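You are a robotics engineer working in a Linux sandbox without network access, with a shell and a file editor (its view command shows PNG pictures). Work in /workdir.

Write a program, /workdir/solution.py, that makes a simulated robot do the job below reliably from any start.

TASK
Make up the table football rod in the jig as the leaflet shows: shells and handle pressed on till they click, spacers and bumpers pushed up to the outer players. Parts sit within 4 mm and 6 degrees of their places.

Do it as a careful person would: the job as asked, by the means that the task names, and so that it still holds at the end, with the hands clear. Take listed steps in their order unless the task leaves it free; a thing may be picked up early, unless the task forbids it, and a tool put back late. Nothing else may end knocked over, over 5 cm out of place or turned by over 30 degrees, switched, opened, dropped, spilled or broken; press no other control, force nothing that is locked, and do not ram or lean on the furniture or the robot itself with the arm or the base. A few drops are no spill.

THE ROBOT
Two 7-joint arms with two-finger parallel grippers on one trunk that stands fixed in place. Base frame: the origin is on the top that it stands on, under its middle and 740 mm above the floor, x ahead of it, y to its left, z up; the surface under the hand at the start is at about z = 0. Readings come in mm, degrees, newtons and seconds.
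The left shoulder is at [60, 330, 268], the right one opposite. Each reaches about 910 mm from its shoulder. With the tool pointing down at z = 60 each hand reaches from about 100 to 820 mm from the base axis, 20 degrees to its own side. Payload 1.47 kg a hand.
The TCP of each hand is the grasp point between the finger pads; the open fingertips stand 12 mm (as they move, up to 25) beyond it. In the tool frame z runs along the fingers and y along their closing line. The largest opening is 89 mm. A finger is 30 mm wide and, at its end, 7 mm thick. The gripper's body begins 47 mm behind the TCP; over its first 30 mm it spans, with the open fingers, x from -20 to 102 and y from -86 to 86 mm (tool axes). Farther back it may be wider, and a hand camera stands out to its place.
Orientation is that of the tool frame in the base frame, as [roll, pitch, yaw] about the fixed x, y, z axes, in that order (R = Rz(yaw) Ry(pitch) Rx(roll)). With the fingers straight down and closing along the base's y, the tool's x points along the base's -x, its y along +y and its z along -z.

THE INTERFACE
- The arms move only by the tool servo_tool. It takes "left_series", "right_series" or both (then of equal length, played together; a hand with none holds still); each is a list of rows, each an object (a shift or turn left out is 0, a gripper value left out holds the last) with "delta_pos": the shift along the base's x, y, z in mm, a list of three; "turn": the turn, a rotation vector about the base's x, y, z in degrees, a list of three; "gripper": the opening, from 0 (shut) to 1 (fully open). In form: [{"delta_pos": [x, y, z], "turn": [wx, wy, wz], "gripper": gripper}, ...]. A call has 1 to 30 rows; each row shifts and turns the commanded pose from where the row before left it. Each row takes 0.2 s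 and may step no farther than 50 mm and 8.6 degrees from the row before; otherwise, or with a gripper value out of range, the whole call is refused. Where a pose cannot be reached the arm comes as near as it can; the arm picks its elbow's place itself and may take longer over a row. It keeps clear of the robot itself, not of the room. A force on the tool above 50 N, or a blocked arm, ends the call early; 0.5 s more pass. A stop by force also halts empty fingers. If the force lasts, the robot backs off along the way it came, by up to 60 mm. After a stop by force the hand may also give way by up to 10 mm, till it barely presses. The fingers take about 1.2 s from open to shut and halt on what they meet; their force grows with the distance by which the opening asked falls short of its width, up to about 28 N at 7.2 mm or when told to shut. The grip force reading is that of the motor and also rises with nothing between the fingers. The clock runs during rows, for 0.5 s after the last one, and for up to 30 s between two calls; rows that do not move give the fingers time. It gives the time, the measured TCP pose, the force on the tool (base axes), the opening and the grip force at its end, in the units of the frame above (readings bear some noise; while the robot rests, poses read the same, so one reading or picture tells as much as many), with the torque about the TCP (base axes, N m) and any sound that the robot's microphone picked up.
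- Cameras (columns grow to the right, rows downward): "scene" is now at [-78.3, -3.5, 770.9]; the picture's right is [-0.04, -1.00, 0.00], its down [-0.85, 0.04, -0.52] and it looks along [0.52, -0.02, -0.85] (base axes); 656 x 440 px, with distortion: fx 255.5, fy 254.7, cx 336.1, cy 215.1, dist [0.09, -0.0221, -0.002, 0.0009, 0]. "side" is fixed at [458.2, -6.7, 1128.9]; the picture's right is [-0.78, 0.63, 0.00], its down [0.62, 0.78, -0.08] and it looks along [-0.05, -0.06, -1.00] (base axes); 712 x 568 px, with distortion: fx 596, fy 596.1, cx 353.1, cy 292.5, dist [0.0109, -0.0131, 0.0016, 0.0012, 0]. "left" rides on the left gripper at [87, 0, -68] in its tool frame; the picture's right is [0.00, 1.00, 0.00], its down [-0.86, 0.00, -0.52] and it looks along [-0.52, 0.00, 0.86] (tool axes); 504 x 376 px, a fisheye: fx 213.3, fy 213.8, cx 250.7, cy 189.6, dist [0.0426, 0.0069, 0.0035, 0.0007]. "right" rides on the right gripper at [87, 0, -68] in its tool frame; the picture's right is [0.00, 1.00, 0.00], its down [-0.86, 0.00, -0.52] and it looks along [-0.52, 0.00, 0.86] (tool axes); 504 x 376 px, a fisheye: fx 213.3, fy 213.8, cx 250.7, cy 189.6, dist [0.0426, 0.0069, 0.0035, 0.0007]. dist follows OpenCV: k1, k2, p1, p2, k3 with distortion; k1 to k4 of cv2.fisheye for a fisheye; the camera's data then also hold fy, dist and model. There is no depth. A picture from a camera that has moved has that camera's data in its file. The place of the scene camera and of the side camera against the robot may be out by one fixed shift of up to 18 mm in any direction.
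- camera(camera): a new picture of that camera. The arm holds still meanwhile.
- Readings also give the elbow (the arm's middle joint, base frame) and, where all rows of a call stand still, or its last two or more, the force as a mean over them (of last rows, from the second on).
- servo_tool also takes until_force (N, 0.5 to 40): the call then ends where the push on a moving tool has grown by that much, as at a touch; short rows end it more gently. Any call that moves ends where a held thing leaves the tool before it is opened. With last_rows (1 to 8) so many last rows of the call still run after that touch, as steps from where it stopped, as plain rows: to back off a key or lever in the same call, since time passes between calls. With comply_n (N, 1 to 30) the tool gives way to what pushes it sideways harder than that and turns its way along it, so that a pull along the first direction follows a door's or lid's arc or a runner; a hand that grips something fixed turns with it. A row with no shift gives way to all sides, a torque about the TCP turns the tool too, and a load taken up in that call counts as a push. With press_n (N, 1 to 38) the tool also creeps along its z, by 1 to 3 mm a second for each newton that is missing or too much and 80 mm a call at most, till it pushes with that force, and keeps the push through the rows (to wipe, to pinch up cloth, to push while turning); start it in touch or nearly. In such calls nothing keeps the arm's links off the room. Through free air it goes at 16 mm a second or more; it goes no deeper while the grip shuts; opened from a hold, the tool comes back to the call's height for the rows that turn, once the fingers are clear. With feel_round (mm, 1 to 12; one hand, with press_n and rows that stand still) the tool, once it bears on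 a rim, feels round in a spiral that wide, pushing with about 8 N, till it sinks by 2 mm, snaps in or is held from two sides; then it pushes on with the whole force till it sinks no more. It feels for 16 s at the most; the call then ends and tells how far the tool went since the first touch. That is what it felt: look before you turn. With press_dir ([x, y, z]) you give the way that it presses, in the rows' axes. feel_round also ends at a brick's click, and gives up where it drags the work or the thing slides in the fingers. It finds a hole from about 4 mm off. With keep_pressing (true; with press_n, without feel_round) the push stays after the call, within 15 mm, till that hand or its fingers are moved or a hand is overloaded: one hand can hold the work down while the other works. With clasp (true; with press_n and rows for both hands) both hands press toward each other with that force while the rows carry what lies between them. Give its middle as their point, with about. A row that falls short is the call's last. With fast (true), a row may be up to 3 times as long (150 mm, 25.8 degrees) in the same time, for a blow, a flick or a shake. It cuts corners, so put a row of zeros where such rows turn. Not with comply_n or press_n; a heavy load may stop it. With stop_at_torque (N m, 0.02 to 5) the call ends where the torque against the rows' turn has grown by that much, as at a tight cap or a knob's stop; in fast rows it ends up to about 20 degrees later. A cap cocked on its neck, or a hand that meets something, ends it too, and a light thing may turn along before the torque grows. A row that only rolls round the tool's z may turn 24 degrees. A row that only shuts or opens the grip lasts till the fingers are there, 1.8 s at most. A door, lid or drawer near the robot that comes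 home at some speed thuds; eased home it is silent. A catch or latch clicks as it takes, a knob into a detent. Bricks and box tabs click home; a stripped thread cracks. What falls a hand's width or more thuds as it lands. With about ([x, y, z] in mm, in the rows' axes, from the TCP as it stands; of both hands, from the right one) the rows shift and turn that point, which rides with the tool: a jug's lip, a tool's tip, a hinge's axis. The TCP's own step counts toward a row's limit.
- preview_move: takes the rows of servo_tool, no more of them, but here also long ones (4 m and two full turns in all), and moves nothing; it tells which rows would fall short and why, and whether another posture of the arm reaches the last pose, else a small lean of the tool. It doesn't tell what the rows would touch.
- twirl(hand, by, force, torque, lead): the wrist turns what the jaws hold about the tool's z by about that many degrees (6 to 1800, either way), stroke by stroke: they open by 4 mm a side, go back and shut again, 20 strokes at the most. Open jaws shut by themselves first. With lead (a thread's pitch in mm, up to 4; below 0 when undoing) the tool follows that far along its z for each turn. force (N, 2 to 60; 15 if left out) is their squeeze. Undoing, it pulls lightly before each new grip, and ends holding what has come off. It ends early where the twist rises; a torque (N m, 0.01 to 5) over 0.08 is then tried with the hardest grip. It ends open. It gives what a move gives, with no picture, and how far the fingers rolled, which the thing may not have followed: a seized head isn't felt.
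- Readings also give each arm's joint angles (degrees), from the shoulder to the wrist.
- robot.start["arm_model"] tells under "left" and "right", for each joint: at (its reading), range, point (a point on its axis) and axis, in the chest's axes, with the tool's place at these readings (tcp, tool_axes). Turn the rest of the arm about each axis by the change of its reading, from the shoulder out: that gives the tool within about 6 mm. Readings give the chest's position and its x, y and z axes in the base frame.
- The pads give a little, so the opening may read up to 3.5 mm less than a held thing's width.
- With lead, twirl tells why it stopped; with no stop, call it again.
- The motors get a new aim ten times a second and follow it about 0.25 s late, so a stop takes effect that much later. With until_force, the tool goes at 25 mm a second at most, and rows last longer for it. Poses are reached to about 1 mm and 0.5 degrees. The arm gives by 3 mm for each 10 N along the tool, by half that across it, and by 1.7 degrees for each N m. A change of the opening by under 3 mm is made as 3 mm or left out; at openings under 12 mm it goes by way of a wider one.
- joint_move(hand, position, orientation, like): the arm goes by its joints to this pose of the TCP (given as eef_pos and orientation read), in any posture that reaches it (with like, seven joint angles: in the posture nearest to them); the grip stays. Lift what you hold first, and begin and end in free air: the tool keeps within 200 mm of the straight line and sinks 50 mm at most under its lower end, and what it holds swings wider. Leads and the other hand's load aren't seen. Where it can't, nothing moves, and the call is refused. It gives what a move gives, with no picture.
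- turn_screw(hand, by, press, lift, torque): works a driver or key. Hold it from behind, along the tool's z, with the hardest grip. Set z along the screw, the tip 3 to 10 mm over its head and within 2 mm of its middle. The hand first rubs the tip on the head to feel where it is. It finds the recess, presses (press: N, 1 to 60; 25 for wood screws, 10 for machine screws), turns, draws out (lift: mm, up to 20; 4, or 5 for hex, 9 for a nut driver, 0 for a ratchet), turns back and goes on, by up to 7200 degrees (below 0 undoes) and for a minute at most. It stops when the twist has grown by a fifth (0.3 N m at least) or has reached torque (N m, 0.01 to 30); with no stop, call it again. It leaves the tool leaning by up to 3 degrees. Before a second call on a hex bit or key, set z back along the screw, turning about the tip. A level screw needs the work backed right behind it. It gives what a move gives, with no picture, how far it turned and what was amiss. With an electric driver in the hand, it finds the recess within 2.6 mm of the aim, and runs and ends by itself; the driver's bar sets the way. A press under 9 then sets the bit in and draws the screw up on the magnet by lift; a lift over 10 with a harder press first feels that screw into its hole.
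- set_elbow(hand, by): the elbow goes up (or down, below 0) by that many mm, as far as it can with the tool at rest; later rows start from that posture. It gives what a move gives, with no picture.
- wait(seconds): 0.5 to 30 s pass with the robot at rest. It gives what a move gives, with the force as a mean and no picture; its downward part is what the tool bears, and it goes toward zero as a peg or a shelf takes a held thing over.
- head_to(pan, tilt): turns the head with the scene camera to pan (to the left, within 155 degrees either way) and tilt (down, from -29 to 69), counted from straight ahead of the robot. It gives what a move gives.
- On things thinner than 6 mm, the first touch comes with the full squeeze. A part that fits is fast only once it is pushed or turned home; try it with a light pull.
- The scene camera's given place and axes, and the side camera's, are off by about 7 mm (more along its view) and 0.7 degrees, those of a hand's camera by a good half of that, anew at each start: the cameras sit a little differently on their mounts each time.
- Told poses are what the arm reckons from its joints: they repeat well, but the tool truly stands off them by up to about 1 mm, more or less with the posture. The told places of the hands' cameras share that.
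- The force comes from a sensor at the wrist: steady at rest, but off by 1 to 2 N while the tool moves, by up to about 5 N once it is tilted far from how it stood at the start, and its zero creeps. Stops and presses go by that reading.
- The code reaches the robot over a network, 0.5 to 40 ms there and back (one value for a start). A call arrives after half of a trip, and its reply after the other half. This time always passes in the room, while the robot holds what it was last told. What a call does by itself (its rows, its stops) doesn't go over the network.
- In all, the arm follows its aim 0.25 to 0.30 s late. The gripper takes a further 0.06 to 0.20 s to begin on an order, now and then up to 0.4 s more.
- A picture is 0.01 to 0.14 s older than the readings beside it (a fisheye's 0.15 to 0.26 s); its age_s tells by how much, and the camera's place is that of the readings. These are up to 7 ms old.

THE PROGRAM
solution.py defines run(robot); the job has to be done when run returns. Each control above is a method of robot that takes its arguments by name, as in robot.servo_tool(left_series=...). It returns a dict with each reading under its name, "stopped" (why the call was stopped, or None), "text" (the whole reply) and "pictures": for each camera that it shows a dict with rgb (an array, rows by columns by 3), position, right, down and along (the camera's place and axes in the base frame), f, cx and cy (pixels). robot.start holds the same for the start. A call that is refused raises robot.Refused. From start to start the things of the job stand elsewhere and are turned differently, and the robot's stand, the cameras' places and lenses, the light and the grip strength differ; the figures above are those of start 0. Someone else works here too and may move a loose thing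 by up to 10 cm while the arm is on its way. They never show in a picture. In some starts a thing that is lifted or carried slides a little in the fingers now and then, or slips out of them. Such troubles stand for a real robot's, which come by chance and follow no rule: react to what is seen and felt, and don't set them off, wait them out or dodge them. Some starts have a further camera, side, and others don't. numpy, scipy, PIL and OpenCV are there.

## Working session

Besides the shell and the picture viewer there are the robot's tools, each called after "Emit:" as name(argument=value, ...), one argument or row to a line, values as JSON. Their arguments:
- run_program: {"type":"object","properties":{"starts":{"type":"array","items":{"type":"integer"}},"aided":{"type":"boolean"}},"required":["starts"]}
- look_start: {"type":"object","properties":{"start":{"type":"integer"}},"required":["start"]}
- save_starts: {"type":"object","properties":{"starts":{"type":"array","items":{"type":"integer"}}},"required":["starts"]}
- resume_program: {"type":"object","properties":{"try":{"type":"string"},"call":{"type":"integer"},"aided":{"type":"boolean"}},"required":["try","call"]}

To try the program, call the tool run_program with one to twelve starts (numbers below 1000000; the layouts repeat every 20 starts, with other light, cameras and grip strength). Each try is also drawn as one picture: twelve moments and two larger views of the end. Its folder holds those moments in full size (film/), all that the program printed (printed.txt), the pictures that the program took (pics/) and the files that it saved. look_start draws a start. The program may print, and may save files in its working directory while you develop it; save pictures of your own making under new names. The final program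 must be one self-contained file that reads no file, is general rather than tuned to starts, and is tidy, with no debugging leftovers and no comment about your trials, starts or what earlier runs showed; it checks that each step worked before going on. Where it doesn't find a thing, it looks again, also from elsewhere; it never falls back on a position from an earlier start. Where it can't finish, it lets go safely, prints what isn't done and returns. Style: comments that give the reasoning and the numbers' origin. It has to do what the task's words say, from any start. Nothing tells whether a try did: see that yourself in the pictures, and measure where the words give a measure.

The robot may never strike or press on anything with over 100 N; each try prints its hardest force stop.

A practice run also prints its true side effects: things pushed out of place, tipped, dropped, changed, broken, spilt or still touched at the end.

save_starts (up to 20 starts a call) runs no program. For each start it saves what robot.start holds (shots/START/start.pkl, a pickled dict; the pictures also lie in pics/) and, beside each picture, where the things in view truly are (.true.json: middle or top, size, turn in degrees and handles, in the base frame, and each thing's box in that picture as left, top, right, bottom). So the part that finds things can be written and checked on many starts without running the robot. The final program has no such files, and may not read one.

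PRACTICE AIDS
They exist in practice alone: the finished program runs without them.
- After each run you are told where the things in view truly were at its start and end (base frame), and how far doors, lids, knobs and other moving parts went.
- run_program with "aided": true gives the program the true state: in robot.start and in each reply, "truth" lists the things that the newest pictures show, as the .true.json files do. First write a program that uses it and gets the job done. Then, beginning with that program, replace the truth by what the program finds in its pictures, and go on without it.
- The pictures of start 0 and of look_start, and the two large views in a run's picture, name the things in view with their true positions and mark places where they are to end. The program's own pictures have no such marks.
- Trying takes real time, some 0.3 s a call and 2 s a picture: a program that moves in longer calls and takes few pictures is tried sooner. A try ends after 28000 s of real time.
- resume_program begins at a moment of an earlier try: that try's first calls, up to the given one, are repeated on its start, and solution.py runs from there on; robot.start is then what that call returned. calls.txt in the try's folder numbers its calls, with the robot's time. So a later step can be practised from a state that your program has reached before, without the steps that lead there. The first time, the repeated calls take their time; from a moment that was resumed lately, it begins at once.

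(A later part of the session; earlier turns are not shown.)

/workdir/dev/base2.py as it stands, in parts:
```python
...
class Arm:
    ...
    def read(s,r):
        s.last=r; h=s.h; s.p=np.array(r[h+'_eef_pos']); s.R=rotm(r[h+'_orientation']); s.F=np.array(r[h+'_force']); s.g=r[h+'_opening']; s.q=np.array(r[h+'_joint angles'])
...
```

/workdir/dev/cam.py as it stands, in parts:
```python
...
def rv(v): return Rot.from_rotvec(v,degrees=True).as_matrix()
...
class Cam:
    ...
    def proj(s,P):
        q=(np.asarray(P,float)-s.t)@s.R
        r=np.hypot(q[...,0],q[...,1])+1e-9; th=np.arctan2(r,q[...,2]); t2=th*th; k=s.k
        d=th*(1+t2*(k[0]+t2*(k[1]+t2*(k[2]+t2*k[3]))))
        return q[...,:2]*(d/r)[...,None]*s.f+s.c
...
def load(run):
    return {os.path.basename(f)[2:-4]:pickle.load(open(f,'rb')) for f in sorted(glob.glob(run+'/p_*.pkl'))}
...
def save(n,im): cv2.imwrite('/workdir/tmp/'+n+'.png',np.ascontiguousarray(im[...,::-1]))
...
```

View /workdir/tmp/m1.png

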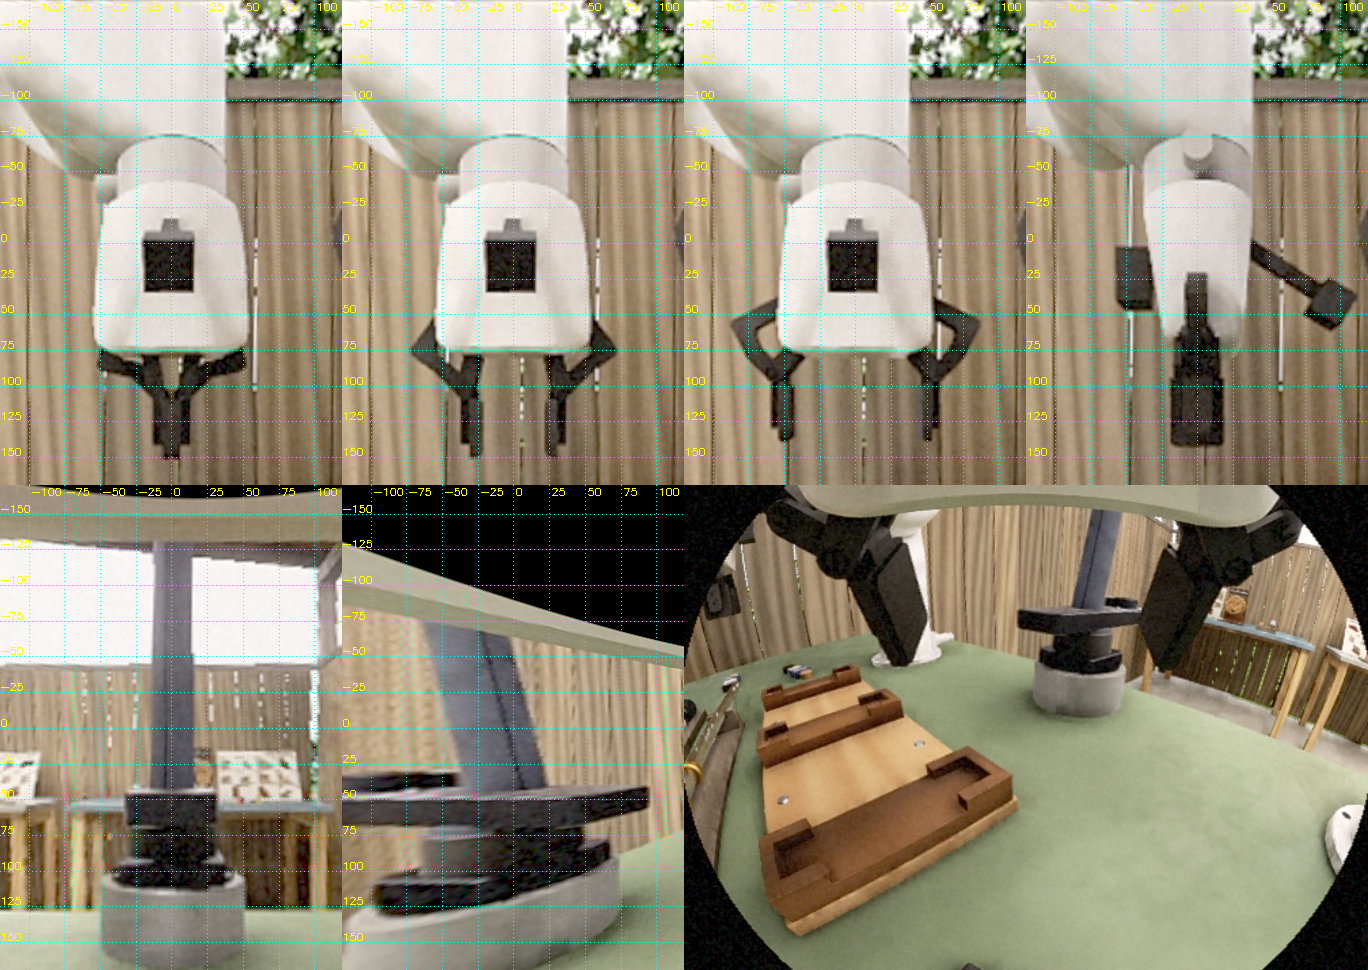

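```bash
mkdir -p /workdir/src; cd /workdir/src; cat > a_head.py <<'E'
"""Make up the table football rod in its jig.

The leaflet's order: three back shells into the nests (heads away from the robot), the rod into
their grooves (collars astride the middle player, long end to the right), three front shells
pressed on, two spacers, two bumpers, the handle.

Everything is found with the two hand cameras, whose mounts are first calibrated on the jig's
screws. Lengths are in mm, angles in degrees, forces in N; a pose is a 4 x 4 matrix.
"""
from collections import namedtuple
from itertools import product

import cv2
import numpy as np
from scipy.optimize import least_squares
from scipy.spatial.transform import Rotation

X, Y, Z = np.eye(3)
norm, inv = np.linalg.norm, np.linalg.inv


class Trouble(Exception):
    """A step went otherwise than planned; it may be tried again after a new look."""


# ------------------------------------------------------------------------------------ poses

def shift(v):
    pose = np.eye(4)
    pose[:3, 3] = v
    return pose


def turn(v):
    pose = np.eye(4)
    pose[:3, :3] = cv2.Rodrigues(np.radians(np.asarray(v, float)))[0]
    return pose


def place(pose):
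    return pose[:3, 3]


def carry(pose, points):
    """Points given in the pose's own frame, in the frame around it."""
    return np.asarray(points, float) @ pose[:3, :3].T + pose[:3, 3]


def turn_between(a, b):
    """The rotation vector, in base axes, that takes pose a to pose b."""
    return Rotation.from_matrix(b[:3, :3] @ a[:3, :3].T).as_rotvec(degrees=True)


def near(a, b, mm, degrees):
    return norm(place(a) - place(b)) <= mm and norm(turn_between(a, b)) <= degrees


def unit(v):
    return v / (norm(v, axis=-1, keepdims=True) + 1e-12)


def bearing(v):
    return np.degrees(np.arctan2(v[1], v[0]))


def angle(a, b):
    return np.degrees(np.arccos(np.clip(unit(a) @ unit(b), -1, 1)))


def wrap(a):
    return (a + 180) % 360 - 180


def flat(x, y, z, yaw):
    return shift([x, y, z]) @ turn(yaw * Z)


def tool_pose(at, twist, pitch=0):
    """Fingers down at a point, the camera's side toward the bearing `twist`.

    A positive pitch swings the fingertips toward the camera's side.
    """
    return shift(at) @ turn(twist * Z) @ turn(180 * X) @ turn(pitch * Y)


E
cat > d_arm.py <<'E'
# ------------------------------------------------------------------------------------- arms

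FULLY_OPEN = 89
UPPER_ARM, FOREARM = 297.7, 351.2       # these five from the joints' points in arm_model
FOREARM_CRANK = 12.75                   # the forearm's axis against the line elbow to wrist
WRIST_BACK, WRIST_ASIDE = 246.8, 76     # the wrist joint, from the TCP


def tip_length(opening):
    """How far the fingertips stand beyond the TCP (measured by touching the table)."""
    return np.interp(opening, [0, 16, 32, 45, 60, 89], [24.5, 25.2, 25, 23.5, 21, 12.5])


def lean_and_twist(pose):
    """Split a tool pose into a twist about the vertical and, after it, a lean."""
    lean = unit(np.cross(-Z, pose[:3, 2])) * angle(-Z, pose[:3, 2])
    return lean, bearing((turn(-lean) @ pose)[:3, 0])


Posture = namedtuple("Posture", "elbow wrist stretch bend roll")


class Arm:
    """One arm: its readings, the pose last commanded (aim), and ways to move it."""

    def __init__(self, robot, name):
        self.robot, self.name = robot, name
        self.side = 1 if name == "left" else -1
        self.shoulder = np.array([60, 330 * self.side, 268.0])
        self.mount = np.zeros(6)
        self.note(robot.wait(seconds=0.5))
        self.aim = self.pose

    def note(self, reply):
        self.reply = reply
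        self.pose = shift(reply[self.name + "_eef_pos"])
        self.pose[:3, :3] = Rotation.from_euler(
            "xyz", reply[self.name + "_orientation"], degrees=True).as_matrix()
        self.force = np.array(reply[self.name + "_force"])
        self.opening = reply[self.name + "_opening"]
        self.joints = reply[self.name + "_joint angles"]

    def posture(self, pose):
        """The elbow-up posture for a tool pose; the wrist's place is found by iteration."""
        along = pose[:3, 2]
        flange = place(pose) - WRIST_BACK * along
        forearm = unit((flange - self.shoulder) * [1, 1, 0])
        for _ in range(6):
            ahead = unit(forearm - (forearm @ along) * along)
            wrist = flange - WRIST_ASIDE * ahead
            span = wrist - self.shoulder
            stretch, out = norm(span), unit(span * [1, 1, 0])
            cosine = (stretch ** 2 + FOREARM ** 2 - UPPER_ARM ** 2) / (2 * stretch * FOREARM)
            slope = np.arcsin(span[2] / stretch) - np.arccos(np.clip(cosine, -1, 1))
            axis = slope - np.radians(FOREARM_CRANK)
            forearm = unit(forearm + 2 * (out * np.cos(axis) + Z * np.sin(axis)))
        elbow = wrist - FOREARM * (out * np.cos(slope) + Z * np.sin(slope))
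        roll = bearing([pose[:3, 0] @ ahead, pose[:3, 1] @ ahead])
        return Posture(elbow, wrist, stretch, angle(forearm, along), roll)

    def strain(self, pose):
        """0 for an easy pose, more toward the ends of the joints, inf where it is out of reach."""
        p = self.posture(pose)
        if not (105 < p.stretch < 632 and 10 < p.bend < 150 and abs(p.roll) < 168):
            return np.inf
        return (max(0, 150 - p.stretch) + max(0, p.stretch - 590) + 2 * max(0, 20 - p.bend)
                + max(0, abs(p.roll) - 150)) / 2

    def play(self, rows, **options):
        """Run rows. Returns whether the touch asked for by until_force ended them."""
        for first in range(0, len(rows), 30):
            batch = rows[first:first + 30]
            self.note(self.robot.servo_tool(**{self.name + "_series": batch}, **options))
            for row in batch:
                at = place(self.aim) + row.get("delta_pos", 0)
                self.aim = turn(row.get("turn", [0, 0, 0])) @ self.aim
                self.aim[:3, 3] = at
            stopped = self.reply["stopped"]
            # After a stop or a row that fell short, the robot goes on from where the tool is.
            if stopped or (norm(self.force) < 5 and not near(self.aim, self.pose, 1.5, 0.8)):
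                self.aim = self.pose
            if stopped and "as was asked" in stopped:
                return True
            if stopped:
                raise Trouble(stopped)
        return False

    def rows_through(self, poses, step):
        rows, last = [], self.aim
        for pose in poses:
            way, swing = place(pose) - place(last), turn_between(last, pose)
            n = int(max(1, np.ceil(norm(way) / step), np.ceil(norm(swing) / 8.5)))
            rows += [{"delta_pos": (way / n).tolist(), "turn": (swing / n).tolist()}] * n
            last = pose
        return rows

    def move(self, *poses, step=30):
        """Go through free air, straight from pose to pose."""
        self.play(self.rows_through(poses, step) + [{}])
        if not near(self.pose, poses[-1], 4, 2):
            raise Trouble(f"the {self.name} hand fell short of its aim")

    def feel(self, way, force, step=2):
        """Go along a vector till the push has grown by that force; returns whether it did."""
        return self.play(self.rows_through([shift(way) @ self.aim], step), until_force=force)

    def settle(self, pose, away=Z):
        """Reach a pose to 0.3 mm. The arm ignores steps under about 0.7 mm, hence the run-up."""
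        for _ in range(4):
            if near(self.pose, pose, 0.3, 0.3):
                break
            self.move(shift(2 * away) @ pose, pose)
            self.aim = self.pose

    def route(self, goal, height):
        """Poses to a goal: up to that TCP height, round the shoulder, and down.

        The tool twists the way round that keeps the last joint within its range.
        """
        def coordinates(pose, roll):
            out = place(pose) - self.shoulder
            lean, twist = lean_and_twist(pose)
            twist = bearing(out) + roll + wrap(twist - bearing(out) - roll)
            return np.r_[place(pose)[:2], max(pose[2, 3], height), twist, lean]

        start = coordinates(self.aim, self.side * self.joints[6])
        end = coordinates(goal, self.posture(goal).roll)
        change = end - start
        n = int(max(1, norm(change[:3]) / 35, norm(change[3:]) / 8)) + 1
        poses = []
        for share in np.linspace(0, 1, n + 1):
            c = start + share * change
            pose = shift(c[:3]) @ turn(c[4:]) @ tool_pose([0, 0, 0], c[3])
            # Nearer than this to the shoulder the elbow is folded up and swings aside.
            out = (place(pose) - WRIST_BACK * pose[:3, 2] - self.shoulder) * [1, 1, 0]
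            detour = min(max(0, 225 - norm(out)), 30 * n * min(share, 1 - share))
            poses.append(shift(detour * unit(out)) @ pose)
        return poses + [goal]

    def raise_elbow(self):
        """Return to the elbow-up posture that the planning assumes; only high in free air."""
        if abs(self.joints[2]) < 30:
            return
        p = self.posture(self.pose)
        like = [-self.side * bearing(p.wrist - self.shoulder), -30, 0, 150, 0, p.bend,
                self.side * p.roll]
        try:
            self.note(self.robot.joint_move(
                hand=self.name, position=place(self.pose).tolist(),
                orientation=self.reply[self.name + "_orientation"], like=[float(a) for a in like]))
        except self.robot.Refused:
            self.note(self.robot.set_elbow(hand=self.name, by=200))
        self.aim = self.pose

    def grip(self, opening):
        self.play([{"gripper": opening / FULLY_OPEN}, {}, {}])

    def look(self):
        picture = self.robot.camera(camera=self.name)["pictures"][self.name]
        return View(picture, self.pose, self.opening, self.mount)


E
cat > ../dev/dbg.py <<'E'

import pickle as _pk
_look=Arm.look; _n=[0]
def _l(self):
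    r=self.robot.camera(camera=self.name)
    d=dict(pic=r['pictures'][self.name],pose=self.pose,opening=self.opening,mount=self.mount.copy(),truth=r.get('truth'),hand=self.name,joints=self.joints,clock=self.reply['clock'])
    _pk.dump(d,open('v_%03d.pkl'%_n[0],'wb')); _n[0]+=1
    v=View(d['pic'],self.pose,self.opening,self.mount); v.truth=d['truth']; v.n=_n[0]-1
    return v
Arm.look=_l
E
cat > ../dev/e7.py <<'E'
class View:
    def __init__(s,*a): pass
def run(robot):
    arms=[Arm(robot,'left'),Arm(robot,'right')]
    for a in sorted(arms,key=lambda a:-a.side*a.pose[1,3]):
        a.move(shift([330,a.side*np.clip(a.side*a.pose[1,3],200,520),300]-place(a.aim))@a.aim)
        a.raise_elbow()
        a.move(*a.route(tool_pose([330,500*a.side,280],-90*a.side,15),280)); a.raise_elbow()
    for a in arms:
        for y in (500,250,0):
            g=tool_pose([330,y*a.side,280],-90*a.side,15)
            a.move(*a.route(g,280)); a.look()
        a.move(*a.route(tool_pose([300,500*a.side,280],-90*a.side,0),280))
    print(arms[0].joints,arms[1].joints)
E
cd ..; cat src/a_head.py src/d_arm.py dev/e7.py dev/dbg.py > solution.py
cat > dev/t1.py <<'E'
import sys,glob,pickle; sys.path.insert(0,'/workdir')
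exec(open('/workdir/src/a_head.py').read()+open('/workdir/src/d_arm.py').read())
for k in ('j0','j3','j6','j10','j12'):
    st=pickle.load(open(f'/workdir/runs/003_start0/p_{k}.pkl','rb'))['state']
    class R:
        def wait(s,seconds): return st
    a=Arm(R(),'left'); p=a.posture(a.pose); print(k,a.joints,np.round([p.stretch,p.bend,p.roll]),np.round(p.elbow),st['left_elbow'])
E
python3 dev/t1.py
```

```text
j0 [35.9, 23.8, 18.9, 108.4, 18.7, 68.7, -135.1] [ 480.   71. -140.] [158. 201. 518.] [183.0, 220.0, 515.9]
j3 [54.2, 8.6, 14.2, 129.4, -2.7, 42.3, -64.6] [391.  42. -67.] [ 95. 242. 550.] [104.0, 246.0, 549.9]
j6 [69.4, -7.6, -2.1, 152.0, 36.0, 15.2, -56.1] [283.  15. -57.] [ 65. 317. 565.] [67.0, 318.1, 565.1]
j10 [79.7, 4.2, 5.1, 134.2, -44.3, 48.2, 117.2] [369.  48. 117.] [ 67. 256. 556.] [69.1, 257.0, 556.0]
j12 [64.5, -6.6, -3.6, 152.9, -1.3, 33.8, 152.2] [279.  34. 152.] [ 69. 314. 565.] [70.9, 315.0, 565.1]
```

Emit:
run_program(
  starts=[0,1,2,3,4,5,6,7,8,9],
  aided=true,
)

```text
start 0: the program ran to its end; ended at 50 s after 23 calls; force stops 0; side effects: none; picture: runs/010_start0/film.png
truly, at the start (base frame, mm): player back shell middle [306.0, 343.0, 10.0], turned -144.0 degrees; player back shell middle [551.0, 305.0, 10.0], turned 172.0 degrees; player back shell middle [246.0, 196.0, 10.0], turned 16.0 degrees; steel rod middle [366.0, -87.0, 30.0], turned -3.0 degrees; nylon spacer middle [438.0, 7.0, 22.0], turned 90.0 degrees; rubber bumper middle [438.0, -48.0, 25.0], turned 90.0 degrees; nylon spacer middle [436.0, -268.0, 22.0], turned 90.0 degrees; rubber bumper middle [435.0, -323.0, 25.0], turned 90.0 degrees; player front shell middle [251.0, -425.0, 7.0], turned 17.0 degrees; player front shell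 middle [560.0, -392.0, 7.0], turned -102.0 degrees; player front shell middle [392.0, -526.0, 7.0], turned -180.0 degrees; rod handle middle [437.0, -160.0, 27.0], turned -90.0 degrees; leaflet middle [588.0, -62.0, 133.0], turned -87.0 degrees; rod rest middle [367.0, -85.0, 16.0], turned -93.0 degrees; grooved batten middle [437.0, -158.0, 6.0], turned -90.0 degrees
truly, at the end (base frame, mm): player back shell middle [306.0, 343.0, 10.0], turned -144.0 degrees; player back shell middle [551.0, 305.0, 10.0], turned 172.0 degrees; player back shell middle [246.0, 196.0, 10.0], turned 16.0 degrees; steel rod middle [366.0, -87.0, 30.0], turned -3.0 degrees; nylon spacer middle [438.0, 7.0, 22.0], turned 90.0 degrees; rubber bumper middle [438.0, -48.0, 25.0], turned 90.0 degrees; nylon spacer middle [436.0, -268.0, 22.0], turned 90.0 degrees; rubber bumper middle [435.0, -323.0, 25.0], turned 90.0 degrees; player front shell middle [251.0, -425.0, 7.0], turned 17.0 degrees; player front shell middle [560.0, -392.0, 7.0], turned -102.0 degrees; player front shell middle [392.0, -526.0, 7.0], turned -180.0 degrees; rod handle middle [437.0, -160.0, 27.0], turned -90.0 degrees
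[-9.7, -39.0, -19.6, 140.1, -12.7, 77.7, -112.2] [-11.0, -39.1, -18.9, 140.4, -11.9, 77.4, -113.3]

start 1: the program ran to its end; ended at 58 s after 25 calls; force stops 0; side effects: none; picture: runs/010_start1/film.png
truly, at the start (base frame, mm): player back shell middle [492.0, 222.0, 10.0], turned -104.0 degrees; player back shell middle [415.0, 314.0, 10.0], turned 52.0 degrees; player back shell middle [132.0, 165.0, 10.0], turned -58.0 degrees; steel rod middle [319.0, -124.0, 30.0], turned -2.0 degrees; nylon spacer middle [422.0, 81.0, 22.0], turned 86.0 degrees; rubber bumper middle [418.0, 26.0, 25.0], turned 86.0 degrees; nylon spacer middle [401.0, -193.0, 22.0], turned 86.0 degrees; rubber bumper middle [397.0, -248.0, 25.0], turned 86.0 degrees; player front shell middle [292.0, -335.0, 7.0], turned 97.0 degrees; player front shell middle [479.0, -464.0, 7.0], turned 106.0 degrees; player front shell middle [237.0, -629.0, 7.0], turned 4.0 degrees; rod handle middle [409.0, -86.0, 27.0], turned -94.0 degrees; leaflet middle [587.0, -130.0, 133.0], turned -88.0 degrees; grooved batten middle [409.0, -84.0, 6.0], turned -94.0 degrees; rod rest middle [320.0, -121.0, 16.0], turned -92.0 degrees
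truly, at the end (base frame, mm): player back shell middle [492.0, 222.0, 10.0], turned -104.0 degrees; player back shell middle [415.0, 314.0, 10.0], turned 52.0 degrees; player back shell middle [132.0, 165.0, 10.0], turned -58.0 degrees; steel rod middle [319.0, -124.0, 30.0], turned -2.0 degrees; nylon spacer middle [422.0, 81.0, 22.0], turned 86.0 degrees; rubber bumper middle [418.0, 26.0, 25.0], turned 86.0 degrees; nylon spacer middle [401.0, -193.0, 22.0], turned 86.0 degrees; rubber bumper middle [397.0, -248.0, 25.0], turned 86.0 degrees; player front shell middle [292.0, -335.0, 7.0], turned 97.0 degrees; player front shell middle [479.0, -464.0, 7.0], turned 106.0 degrees; player front shell middle [237.0, -629.0, 7.0], turned 4.0 degrees; rod handle middle [409.0, -86.0, 27.0], turned -94.0 degrees
[-21.1, -37.3, -11.0, 140.5, -7.0, 76.4, -118.1] [-23.2, -37.1, -9.7, 140.4, -5.8, 76.6, -119.7]

start 2: the program ran to its end; ended at 52 s after 24 calls; force stops 0; side effects: none; picture: runs/010_start2/film.png
truly, at the start (base frame, mm): player back shell middle [287.0, 316.0, 10.0], turned -79.0 degrees; player back shell middle [452.0, 284.0, 10.0], turned 36.0 degrees; player back shell middle [160.0, 237.0, 10.0], turned -100.0 degrees; steel rod middle [331.0, -19.0, 30.0], turned 1.0 degrees; nylon spacer middle [428.0, 123.0, 22.0], turned 90.0 degrees; rubber bumper middle [427.0, 68.0, 25.0], turned 90.0 degrees; nylon spacer middle [427.0, -152.0, 22.0], turned 90.0 degrees; rubber bumper middle [427.0, -207.0, 25.0], turned 90.0 degrees; player front shell middle [419.0, -409.0, 7.0], turned -38.0 degrees; player front shell middle [225.0, -324.0, 7.0], turned 157.0 degrees; player front shell middle [249.0, -593.0,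 7.0], turned 84.0 degrees; rod handle middle [427.0, -44.0, 27.0], turned -90.0 degrees; leaflet middle [577.0, -30.0, 133.0], turned -94.0 degrees; grooved batten middle [427.0, -42.0, 6.0], turned -90.0 degrees; rod rest middle [331.0, -17.0, 16.0], turned -89.0 degrees
truly, at the end (base frame, mm): player back shell middle [287.0, 316.0, 10.0], turned -79.0 degrees; player back shell middle [452.0, 284.0, 10.0], turned 36.0 degrees; player back shell middle [160.0, 237.0, 10.0], turned -100.0 degrees; steel rod middle [331.0, -19.0, 30.0], turned 1.0 degrees; nylon spacer middle [428.0, 123.0, 22.0], turned 90.0 degrees; rubber bumper middle [427.0, 68.0, 25.0], turned 90.0 degrees; nylon spacer middle [427.0, -152.0, 22.0], turned 90.0 degrees; rubber bumper middle [427.0, -207.0, 25.0], turned 90.0 degrees; player front shell middle [419.0, -409.0, 7.0], turned -38.0 degrees; player front shell middle [225.0, -324.0, 7.0], turned 157.0 degrees; player front shell middle [249.0, -593.0, 7.0], turned 84.0 degrees; rod handle middle [427.0, -44.0, 27.0], turned -90.0 degrees
[-22.7, -37.1, -10.0, 140.5, -6.3, 76.3, -119.1] [-10.9, -39.0, -18.8, 140.3, -12.1, 77.3, -113.3]

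start 3: the program ran to its end; ended at 53 s after 25 calls; force stops 0; side effects: none; picture: runs/010_start3/film.png
truly, at the start (base frame, mm): player back shell middle [495.0, 298.0, 10.0], turned -178.0 degrees; player back shell middle [346.0, 311.0, 10.0], turned 141.0 degrees; player back shell middle [219.0, 237.0, 10.0], turned 119.0 degrees; steel rod middle [385.0, -33.0, 30.0], turned -1.0 degrees; nylon spacer middle [507.0, 163.0, 22.0], turned 80.0 degrees; rubber bumper middle [498.0, 109.0, 25.0], turned 80.0 degrees; nylon spacer middle [461.0, -108.0, 22.0], turned 80.0 degrees; rubber bumper middle [452.0, -162.0, 25.0], turned 80.0 degrees; player front shell middle [337.0, -269.0, 7.0], turned 14.0 degrees; player front shell middle [221.0, -355.0, 7.0], turned 61.0 degrees; player front shell middle [528.0, -372.0, 7.0], turned -171.0 degrees; rod handle middle [479.0, -2.0, 27.0], turned -100.0 degrees; rod rest middle [385.0, -31.0, 16.0], turned -91.0 degrees; grooved batten middle [480.0, 0.0, 6.0], turned -100.0 degrees; leaflet middle [650.0, -1.0, 133.0], turned -89.0 degrees
truly, at the end (base frame, mm): player back shell middle [495.0, 298.0, 10.0], turned -178.0 degrees; player back shell middle [346.0, 311.0, 10.0], turned 141.0 degrees; player back shell middle [219.0, 237.0, 10.0], turned 119.0 degrees; steel rod middle [385.0, -33.0, 30.0], turned -1.0 degrees; nylon spacer middle [507.0, 163.0, 22.0], turned 80.0 degrees; rubber bumper middle [498.0, 109.0, 25.0], turned 80.0 degrees; nylon spacer middle [461.0, -108.0, 22.0], turned 80.0 degrees; rubber bumper middle [452.0, -162.0, 25.0], turned 80.0 degrees; player front shell middle [337.0, -269.0, 7.0], turned 14.0 degrees; player front shell middle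 [221.0, -355.0, 7.0], turned 61.0 degrees; player front shell middle [528.0, -372.0, 7.0], turned -171.0 degrees; rod handle middle [479.0, -2.0, 27.0], turned -100.0 degrees
[-21.9, -37.5, -10.2, 140.6, -6.5, 76.5, -118.5] [-22.4, -37.1, -10.1, 140.4, -6.3, 76.6, -119.1]

start 4: the program ran to its end; ended at 51 s after 24 calls; force stops 0; side effects: none; picture: runs/010_start4/film.png
truly, at the start (base frame, mm): player back shell middle [520.0, 152.0, 10.0], turned 57.0 degrees; player back shell middle [338.0, 237.0, 10.0], turned 91.0 degrees; player back shell middle [480.0, 273.0, 10.0], turned -84.0 degrees; steel rod middle [355.0, -118.0, 30.0], turned -1.0 degrees; nylon spacer middle [448.0, 58.0, 22.0], turned 92.0 degrees; rubber bumper middle [451.0, 3.0, 25.0], turned 92.0 degrees; nylon spacer middle [459.0, -217.0, 22.0], turned 92.0 degrees; rubber bumper middle [461.0, -272.0, 25.0], turned 92.0 degrees; player front shell middle [266.0, -511.0, 7.0], turned -71.0 degrees; player front shell middle [340.0, -343.0, 7.0], turned -154.0 degrees; player front shell middle [444.0, -572.0, 7.0], turned -123.0 degrees; rod handle middle [455.0, -109.0, 27.0], turned -88.0 degrees; leaflet middle [619.0, -200.0, 133.0], turned -84.0 degrees; rod rest middle [356.0, -115.0, 16.0], turned -91.0 degrees; grooved batten middle [455.0, -107.0, 6.0], turned -88.0 degrees
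truly, at the end (base frame, mm): player back shell middle [520.0, 152.0, 10.0], turned 57.0 degrees; player back shell middle [338.0, 237.0, 10.0], turned 91.0 degrees; player back shell middle [480.0, 273.0, 10.0], turned -84.0 degrees; steel rod middle [355.0, -118.0, 30.0], turned -1.0 degrees; nylon spacer middle [448.0, 58.0, 22.0], turned 92.0 degrees; rubber bumper middle [451.0, 3.0, 25.0], turned 92.0 degrees; nylon spacer middle [459.0, -217.0, 22.0], turned 92.0 degrees; rubber bumper middle [461.0, -272.0, 25.0], turned 92.0 degrees; player front shell middle [266.0, -511.0, 7.0], turned -71.0 degrees; player front shell middle [340.0, -343.0, 7.0], turned -154.0 degrees; player front shell middle [444.0, -572.0, 7.0], turned -123.0 degrees; rod handle middle [455.0, -109.0, 27.0], turned -88.0 degrees
[-22.2, -37.1, -10.3, 140.4, -6.4, 76.3, -118.9] [-11.4, -38.7, -18.6, 140.2, -11.7, 77.4, -113.3]

start 5: the program ran to its end; ended at 56 s after 24 calls; force stops 0; side effects: none; picture: runs/010_start5/film.png
truly, at the start (base frame, mm): player back shell middle [161.0, 148.0, 10.0], turned -96.0 degrees; player back shell middle [251.0, 360.0, 10.0], turned 51.0 degrees; player back shell middle [290.0, 237.0, 10.0], turned -59.0 degrees; steel rod middle [327.0, -111.0, 30.0], turned 1.0 degrees; nylon spacer middle [391.0, 102.0, 22.0], turned 95.0 degrees; rubber bumper middle [396.0, 47.0, 25.0], turned 95.0 degrees; nylon spacer middle [415.0, -172.0, 22.0], turned 95.0 degrees; rubber bumper middle [420.0, -227.0, 25.0], turned 95.0 degrees; player front shell middle [311.0, -362.0, 7.0], turned -144.0 degrees; player front shell middle [446.0, -503.0, 7.0], turned 146.0 degrees; player front shell middle [223.0, -525.0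, 7.0], turned 61.0 degrees; rod handle middle [406.0, -64.0, 27.0], turned -85.0 degrees; leaflet middle [558.0, -157.0, 133.0], turned -89.0 degrees; grooved batten middle [405.0, -62.0, 6.0], turned -85.0 degrees; rod rest middle [328.0, -109.0, 16.0], turned -89.0 degrees
truly, at the end (base frame, mm): player back shell middle [161.0, 148.0, 10.0], turned -96.0 degrees; player back shell middle [251.0, 360.0, 10.0], turned 51.0 degrees; player back shell middle [290.0, 237.0, 10.0], turned -59.0 degrees; steel rod middle [327.0, -111.0, 30.0], turned 1.0 degrees; nylon spacer middle [391.0, 102.0, 22.0], turned 95.0 degrees; rubber bumper middle [396.0, 47.0, 25.0], turned 95.0 degrees; nylon spacer middle [415.0, -172.0, 22.0], turned 95.0 degrees; rubber bumper middle [420.0, -227.0, 25.0], turned 95.0 degrees; player front shell middle [311.0, -362.0, 7.0], turned -144.0 degrees; player front shell middle [446.0, -503.0, 7.0], turned 146.0 degrees; player front shell middle [223.0, -525.0, 7.0], turned 61.0 degrees; rod handle middle [406.0, -64.0, 27.0], turned -85.0 degrees
[-10.5, -39.1, -19.0, 140.4, -12.4, 77.4, -112.9] [-22.2, -37.3, -10.2, 140.5, -6.5, 76.4, -118.5]

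start 6: the program ran to its end; ended at 65 s after 26 calls; force stops 0; side effects: none; picture: runs/010_start6/film.png
truly, at the start (base frame, mm): player back shell middle [188.0, 269.0, 10.0], turned 59.0 degrees; player back shell middle [481.0, 239.0, 10.0], turned -99.0 degrees; player back shell middle [498.0, 339.0, 10.0], turned 147.0 degrees; steel rod middle [352.0, -18.0, 30.0], turned -2.0 degrees; nylon spacer middle [462.0, 115.0, 22.0], turned 96.0 degrees; rubber bumper middle [468.0, 60.0, 25.0], turned 96.0 degrees; nylon spacer middle [491.0, -158.0, 22.0], turned 96.0 degrees; rubber bumper middle [497.0, -213.0, 25.0], turned 96.0 degrees; player front shell middle [488.0, -326.0, 7.0], turned -109.0 degrees; player front shell middle [290.0, -309.0, 7.0], turned 106.0 degrees; player front shell middle [307.0, -415.0, 7.0], turned -151.0 degrees; rod handle middle [480.0, -51.0, 27.0], turned -84.0 degrees; rod rest middle [353.0, -16.0, 16.0], turned -92.0 degrees; grooved batten middle [480.0, -49.0, 6.0], turned -84.0 degrees; leaflet middle [647.0, -25.0, 133.0], turned -92.0 degrees
truly, at the end (base frame, mm): player back shell middle [188.0, 269.0, 10.0], turned 59.0 degrees; player back shell middle [481.0, 239.0, 10.0], turned -99.0 degrees; player back shell middle [498.0, 339.0, 10.0], turned 147.0 degrees; steel rod middle [352.0, -18.0, 30.0], turned -2.0 degrees; nylon spacer middle [462.0, 115.0, 22.0], turned 96.0 degrees; rubber bumper middle [468.0, 60.0, 25.0], turned 96.0 degrees; nylon spacer middle [491.0, -158.0, 22.0], turned 96.0 degrees; rubber bumper middle [497.0, -213.0, 25.0], turned 96.0 degrees; player front shell middle [488.0, -326.0, 7.0], turned -109.0 degrees; player front shell middle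 [290.0, -309.0, 7.0], turned 106.0 degrees; player front shell middle [307.0, -415.0, 7.0], turned -151.0 degrees; rod handle middle [480.0, -51.0, 27.0], turned -84.0 degrees
[-22.0, -37.4, -10.6, 140.5, -6.5, 76.2, -119.1] [-24.3, -37.0, -8.9, 140.5, -5.5, 76.2, -120.2]

start 7: the program ran to its end; ended at 54 s after 23 calls; force stops 0; side effects: none; picture: runs/010_start7/film.png
truly, at the start (base frame, mm): player back shell middle [450.0, 331.0, 10.0], turned -87.0 degrees; player back shell middle [315.0, 190.0, 10.0], turned -89.0 degrees; player back shell middle [194.0, 330.0, 10.0], turned 64.0 degrees; steel rod middle [357.0, -169.0, 30.0], turned 0.0 degrees; nylon spacer middle [420.0, 6.0, 22.0], turned 90.0 degrees; rubber bumper middle [419.0, -49.0, 25.0], turned 90.0 degrees; nylon spacer middle [418.0, -269.0, 22.0], turned 90.0 degrees; rubber bumper middle [418.0, -324.0, 25.0], turned 90.0 degrees; player front shell middle [419.0, -443.0, 7.0], turned -134.0 degrees; player front shell middle [343.0, -643.0, 7.0], turned -142.0 degrees; player front shell middle [292.0, -462.0, 7.0], turned -116.0 degrees; rod handle middle [419.0, -161.0, 27.0], turned -90.0 degrees; grooved batten middle [419.0, -159.0, 6.0], turned -90.0 degrees; rod rest middle [357.0, -167.0, 16.0], turned -90.0 degrees; leaflet middle [610.0, -233.0, 133.0], turned -95.0 degrees
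truly, at the end (base frame, mm): player back shell middle [450.0, 331.0, 10.0], turned -87.0 degrees; player back shell middle [315.0, 190.0, 10.0], turned -89.0 degrees; player back shell middle [194.0, 330.0, 10.0], turned 64.0 degrees; steel rod middle [357.0, -169.0, 30.0], turned 0.0 degrees; nylon spacer middle [420.0, 6.0, 22.0], turned 90.0 degrees; rubber bumper middle [419.0, -49.0, 25.0], turned 90.0 degrees; nylon spacer middle [418.0, -269.0, 22.0], turned 90.0 degrees; rubber bumper middle [418.0, -324.0, 25.0], turned 90.0 degrees; player front shell middle [419.0, -443.0, 7.0], turned -134.0 degrees; player front shell middle [343.0, -643.0, 7.0], turned -142.0 degrees; player front shell middle [292.0, -462.0, 7.0], turned -116.0 degrees; rod handle middle [419.0, -161.0, 27.0], turned -90.0 degrees; rod rest middle [357.0, -167.0, 16.0], turned -90.0 degrees; leaflet middle [610.0, -233.0, 133.0], turned -95.0 degrees
[-15.2, -38.0, -15.6, 140.3, -9.8, 77.0, -115.5] [-8.5, -39.8, -20.5, 140.4, -13.2, 77.7, -112.0]

start 8: the program ran to its end; ended at 64 s after 25 calls; force stops 0; side effects: none; picture: runs/010_start8/film.png
truly, at the start (base frame, mm): player back shell middle [504.0, 167.0, 10.0], turned 82.0 degrees; player back shell middle [137.0, 198.0, 10.0], turned 76.0 degrees; player back shell middle [246.0, 196.0, 10.0], turned -3.0 degrees; steel rod middle [311.0, -123.0, 30.0], turned 0.0 degrees; nylon spacer middle [430.0, 17.0, 22.0], turned 91.0 degrees; rubber bumper middle [431.0, -38.0, 25.0], turned 91.0 degrees; nylon spacer middle [436.0, -257.0, 22.0], turned 91.0 degrees; rubber bumper middle [437.0, -312.0, 25.0], turned 91.0 degrees; player front shell middle [238.0, -519.0, 7.0], turned 87.0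 degrees; player front shell middle [437.0, -424.0, 7.0], turned -84.0 degrees; player front shell middle [425.0, -559.0, 7.0], turned 78.0 degrees; rod handle middle [433.0, -150.0, 27.0], turned -89.0 degrees; leaflet middle [573.0, -132.0, 133.0], turned -90.0 degrees; grooved batten middle [433.0, -148.0, 6.0], turned -89.0 degrees; rod rest middle [312.0, -120.0, 16.0], turned -90.0 degrees
truly, at the end (base frame, mm): player back shell middle [504.0, 167.0, 10.0], turned 82.0 degrees; player back shell middle [137.0, 198.0, 10.0], turned 76.0 degrees; player back shell middle [246.0, 196.0, 10.0], turned -3.0 degrees; steel rod middle [311.0, -123.0, 30.0], turned 0.0 degrees; nylon spacer middle [430.0, 17.0, 22.0], turned 91.0 degrees; rubber bumper middle [431.0, -38.0, 25.0], turned 91.0 degrees; nylon spacer middle [436.0, -257.0, 22.0], turned 91.0 degrees; rubber bumper middle [437.0, -312.0, 25.0], turned 91.0 degrees; player front shell middle [238.0, -519.0, 7.0], turned 87.0 degrees; player front shell middle [437.0, -424.0, 7.0], turned -84.0 degrees; player front shell middle [425.0, -559.0, 7.0], turned 78.0 degrees; rod handle middle [433.0, -150.0, 27.0], turned -89.0 degrees
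[-16.3, -38.1, -14.8, 140.5, -9.4, 76.8, -115.9] [-22.5, -37.2, -10.4, 140.4, -6.2, 76.2, -119.4]

start 9: the program ran to its end; ended at 56 s after 24 calls; force stops 0; side effects: none; picture: runs/010_start9/film.png
truly, at the start (base frame, mm): player back shell middle [410.0, 282.0, 10.0], turned -102.0 degrees; player back shell middle [427.0, 176.0, 10.0], turned -80.0 degrees; player back shell middle [245.0, 143.0, 10.0], turned 136.0 degrees; steel rod middle [373.0, -172.0, 30.0], turned 0.0 degrees; nylon spacer middle [482.0, 27.0, 22.0], turned 88.0 degrees; rubber bumper middle [480.0, -28.0, 25.0], turned 88.0 degrees; nylon spacer middle [471.0, -248.0, 22.0], turned 88.0 degrees; rubber bumper middle [468.0, -303.0, 25.0], turned 88.0 degrees; player front shell middle [275.0, -535.0, 7.0], turned -117.0 degrees; player front shell middle [317.0, -394.0, 7.0], turned 111.0 degrees; player front shell middle [499.0, -636.0, 7.0], turned 60.0 degrees; rod handle middle [475.0, -140.0, 27.0], turned -92.0 degrees; grooved batten middle [475.0, -138.0, 6.0], turned -92.0 degrees; rod rest middle [373.0, -170.0, 16.0], turned -90.0 degrees; leaflet middle [639.0, -227.0, 133.0], turned -95.0 degrees
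truly, at the end (base frame, mm): player back shell middle [410.0, 282.0, 10.0], turned -102.0 degrees; player back shell middle [427.0, 176.0, 10.0], turned -80.0 degrees; player back shell middle [245.0, 143.0, 10.0], turned 136.0 degrees; steel rod middle [373.0, -172.0, 30.0], turned 0.0 degrees; nylon spacer middle [482.0, 27.0, 22.0], turned 88.0 degrees; rubber bumper middle [480.0, -28.0, 25.0], turned 88.0 degrees; nylon spacer middle [471.0, -248.0, 22.0], turned 88.0 degrees; rubber bumper middle [468.0, -303.0, 25.0], turned 88.0 degrees; player front shell middle [275.0, -535.0, 7.0], turned -117.0 degrees; player front shell middle [317.0, -394.0, 7.0], turned 111.0 degrees; player front shell middle [499.0, -636.0, 7.0], turned 60.0 degrees; rod handle middle [475.0, -140.0, 27.0], turned -92.0 degrees; rod rest middle [373.0, -170.0, 16.0], turned -90.0 degrees
[-12.8, -38.8, -17.5, 140.4, -11.1, 77.1, -114.2] [-22.0, -37.2, -10.4, 140.4, -6.6, 76.4, -118.9]
```

```bash
cd /workdir
cd dev; cat > c4.py <<'E'
from cam import *
import sys
I=[]
for s,n in ((0,0),(0,1),(0,2),(5,3),(5,4),(5,5),(8,2),(3,5),(7,2)):
    I.append(pickle.load(open(f'../runs/010_start{s}/v_{n:03d}.pkl','rb'))['pic']['rgb'])
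save('m1',np.vstack([np.hstack(I[i:i+3]) for i in range(0,9,3)]))
E
python3 c4.py
```

```text
(no output)
```

View /workdir/tmp/m1.png

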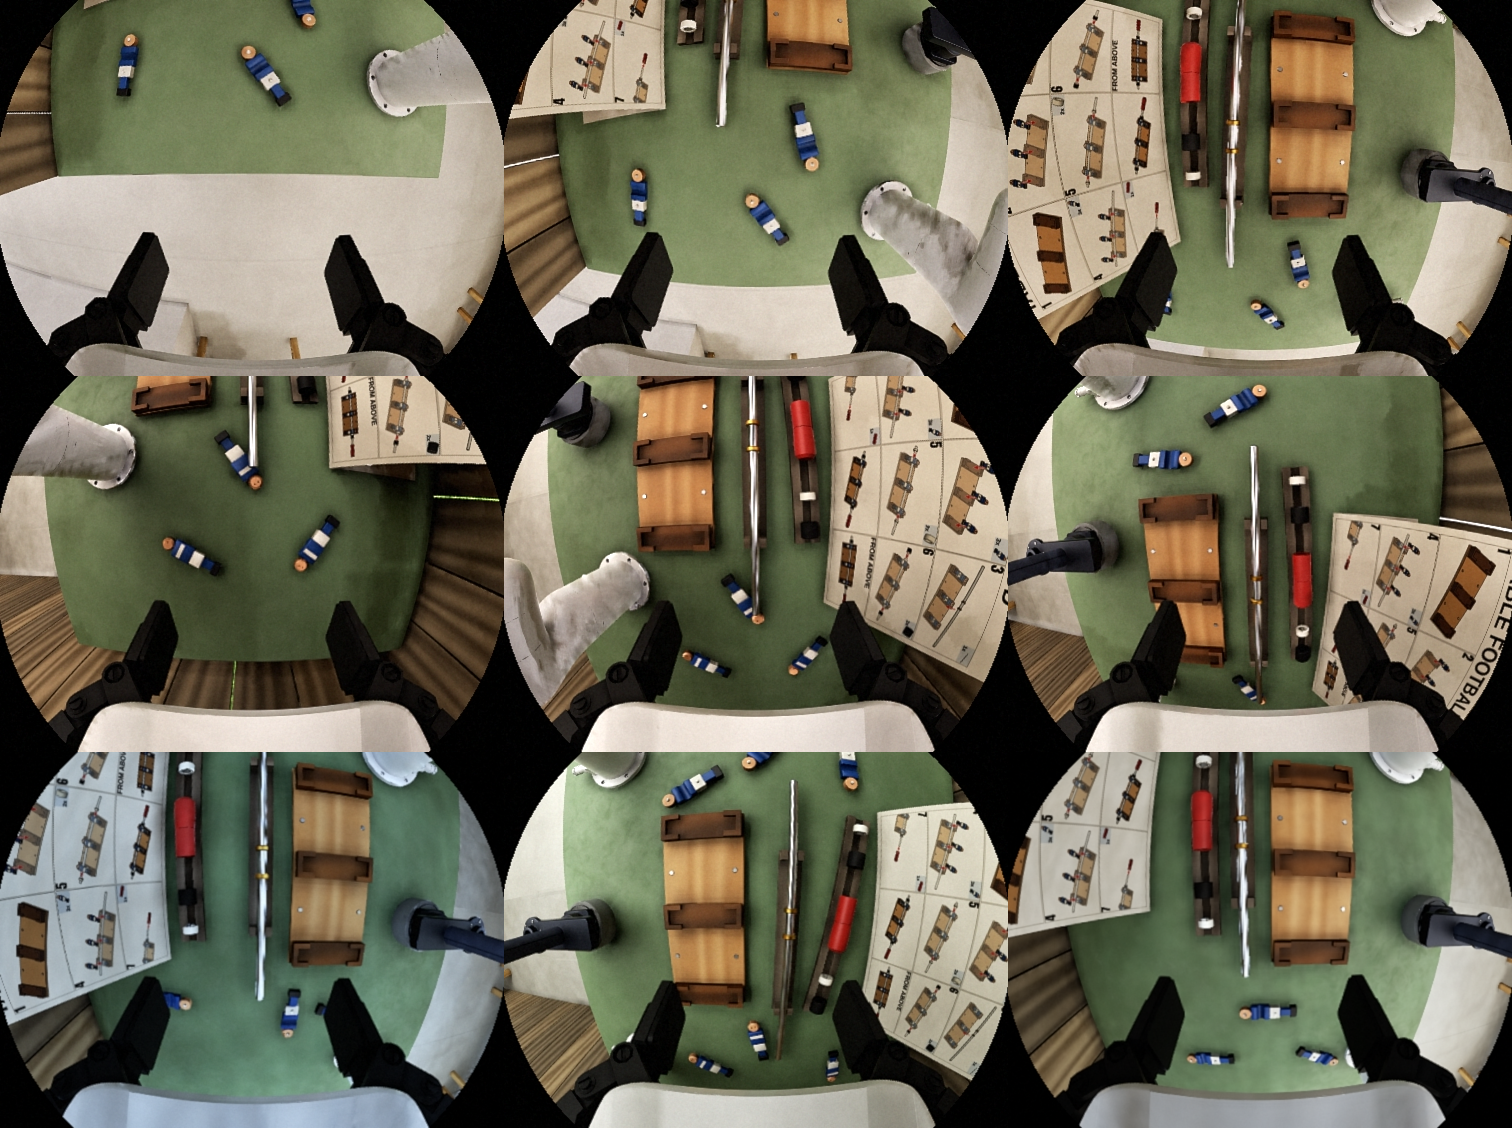

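```bash
cd /workdir/dev; cat > c5.py <<'E'
from cam import *
from collections import defaultdict
S=defaultdict(list)
def data():
    for f in glob.glob('../runs/010_*/v_*.pkl'):
        d=pickle.load(open(f,'rb')); yield d['pic'],d['truth']
    for f in glob.glob('../shots/*/start.pkl'):
        d=pickle.load(open(f,'rb'))
        for h in('left','right'): yield d['pictures'][h],json.load(open(os.path.dirname(f)+f'/pics/000_{h}.true.json'))['things']
for p,T in data():
    c=Cam(p); im=p['rgb'].astype(np.float32)+4
    g=(im[...,1]**2>1.3*im[...,0]*im[...,2])&(im[...,1]>=im.max(-1))&(im[...,1]>30)
    med=np.median(im[g],0); S['raw'].append(med)
    b=im*(np.array([.78,1,.66])/med).astype(np.float32); hsv=cv2.cvtColor(b,cv2.COLOR_RGB2HSV)
    S['table']+=list(hsv[g][::500])
    def add(n,P):
        if (c.t-P)[2]<0.8*np.linalg.norm(c.t-P): return
        u,v=np.round(c.proj(P)).astype(int)
        if 30<u<470 and 5<v<225: S[n].append(hsv[v,u])
    for t in T:
        C=np.array(t['centre']); e=rv([0,0,t['yaw']+90])@[1,0,0]; f=np.cross([0,0,1],e); n=t['name']
        if 'shell' in n:
            C[2]=14
            add('blue',C+7*e); add('white',C-13*e); add('skin',C+45*e+(6*f if 'back' in n else 0)); add('foot',C-51*e)
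        elif 'batten' in n: add(n,C+[0,0,6]+14*e+78*f);add(n,C+[0,0,6]-14*e-78*f)
        elif 'rest' in n: add(n,C+[0,0,-6]+15*e+78*f)
        elif 'steel' in n: add(n,C+[0,0,3]-60*e); add('brass',C+10.5*e+[0,0,8])
        elif 'leaf' in n: add(n,C*[1,1,0]-88*e+[0,0,15]+60*f)
        else: add(n,C)
for k,v in S.items(): print(k.ljust(15),len(v),np.round(np.percentile(v,[3,15,50,85,97],axis=0).T,2).tolist().__repr__().replace('0000','')[:0],' | '.join(' '.join('%.2f'%x if x<9 else '%.0f'%x for x in r) for r in np.percentile(v,[3,15,50,85,97],axis=0).T))
E
python3 c5.py
```

```text
raw             116  58 68 84 102 113 | 74 84 102 119 130 | 49 56 74 87 101
table           15613  88 95 99 102 105 | 0.27 0.31 0.34 0.37 0.42 | 0.50 0.73 1.00 1.27 1.51
blue            191  215 217 219 221 223 | 0.48 0.63 0.73 0.82 0.91 | 0.51 0.77 1.01 1.25 1.38
white           193  53 66 87 123 152 | 0.05 0.07 0.11 0.14 0.16 | 1.28 1.74 2.16 2.45 2.64
skin            184  27 30 36 46 64 | 0.22 0.34 0.43 0.50 0.57 | 0.74 1.42 1.81 2.19 2.47
foot            199  50 86 129 217 270 | 0.04 0.08 0.15 0.40 0.63 | 0.09 0.14 0.26 0.47 0.82
nylon spacer    109  46 61 88 133 157 | 0.05 0.08 0.11 0.15 0.23 | 0.59 0.83 2.14 2.55 2.91
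rubber bumper   111  16 41 73 131 334 | 0.06 0.08 0.13 0.18 0.28 | 0.09 0.12 0.17 0.25 0.32
rod handle      64  2.06 2.93 3.90 5.14 6.65 | 0.62 0.67 0.75 0.79 0.82 | 1.29 1.42 1.60 1.92 2.10
grooved batten  125  35 38 43 48 56 | 0.25 0.26 0.29 0.33 0.50 | 0.33 0.60 0.75 1.02 1.15
rod rest        66  34 39 45 76 98 | 0.22 0.28 0.32 0.39 0.56 | 0.23 0.31 0.44 0.64 0.94
leaflet         51  48 59 72 82 95 | 0.11 0.13 0.16 0.19 0.19 | 1.26 1.38 1.72 1.90 2.04
steel rod       58  31 49 83 138 177 | 0.04 0.05 0.10 0.23 0.30 | 0.62 0.85 1.46 2.41 2.92
brass           63  29 37 42 59 80 | 0.09 0.28 0.60 0.76 0.91 | 0.50 0.72 1.23 1.77 2.32
```

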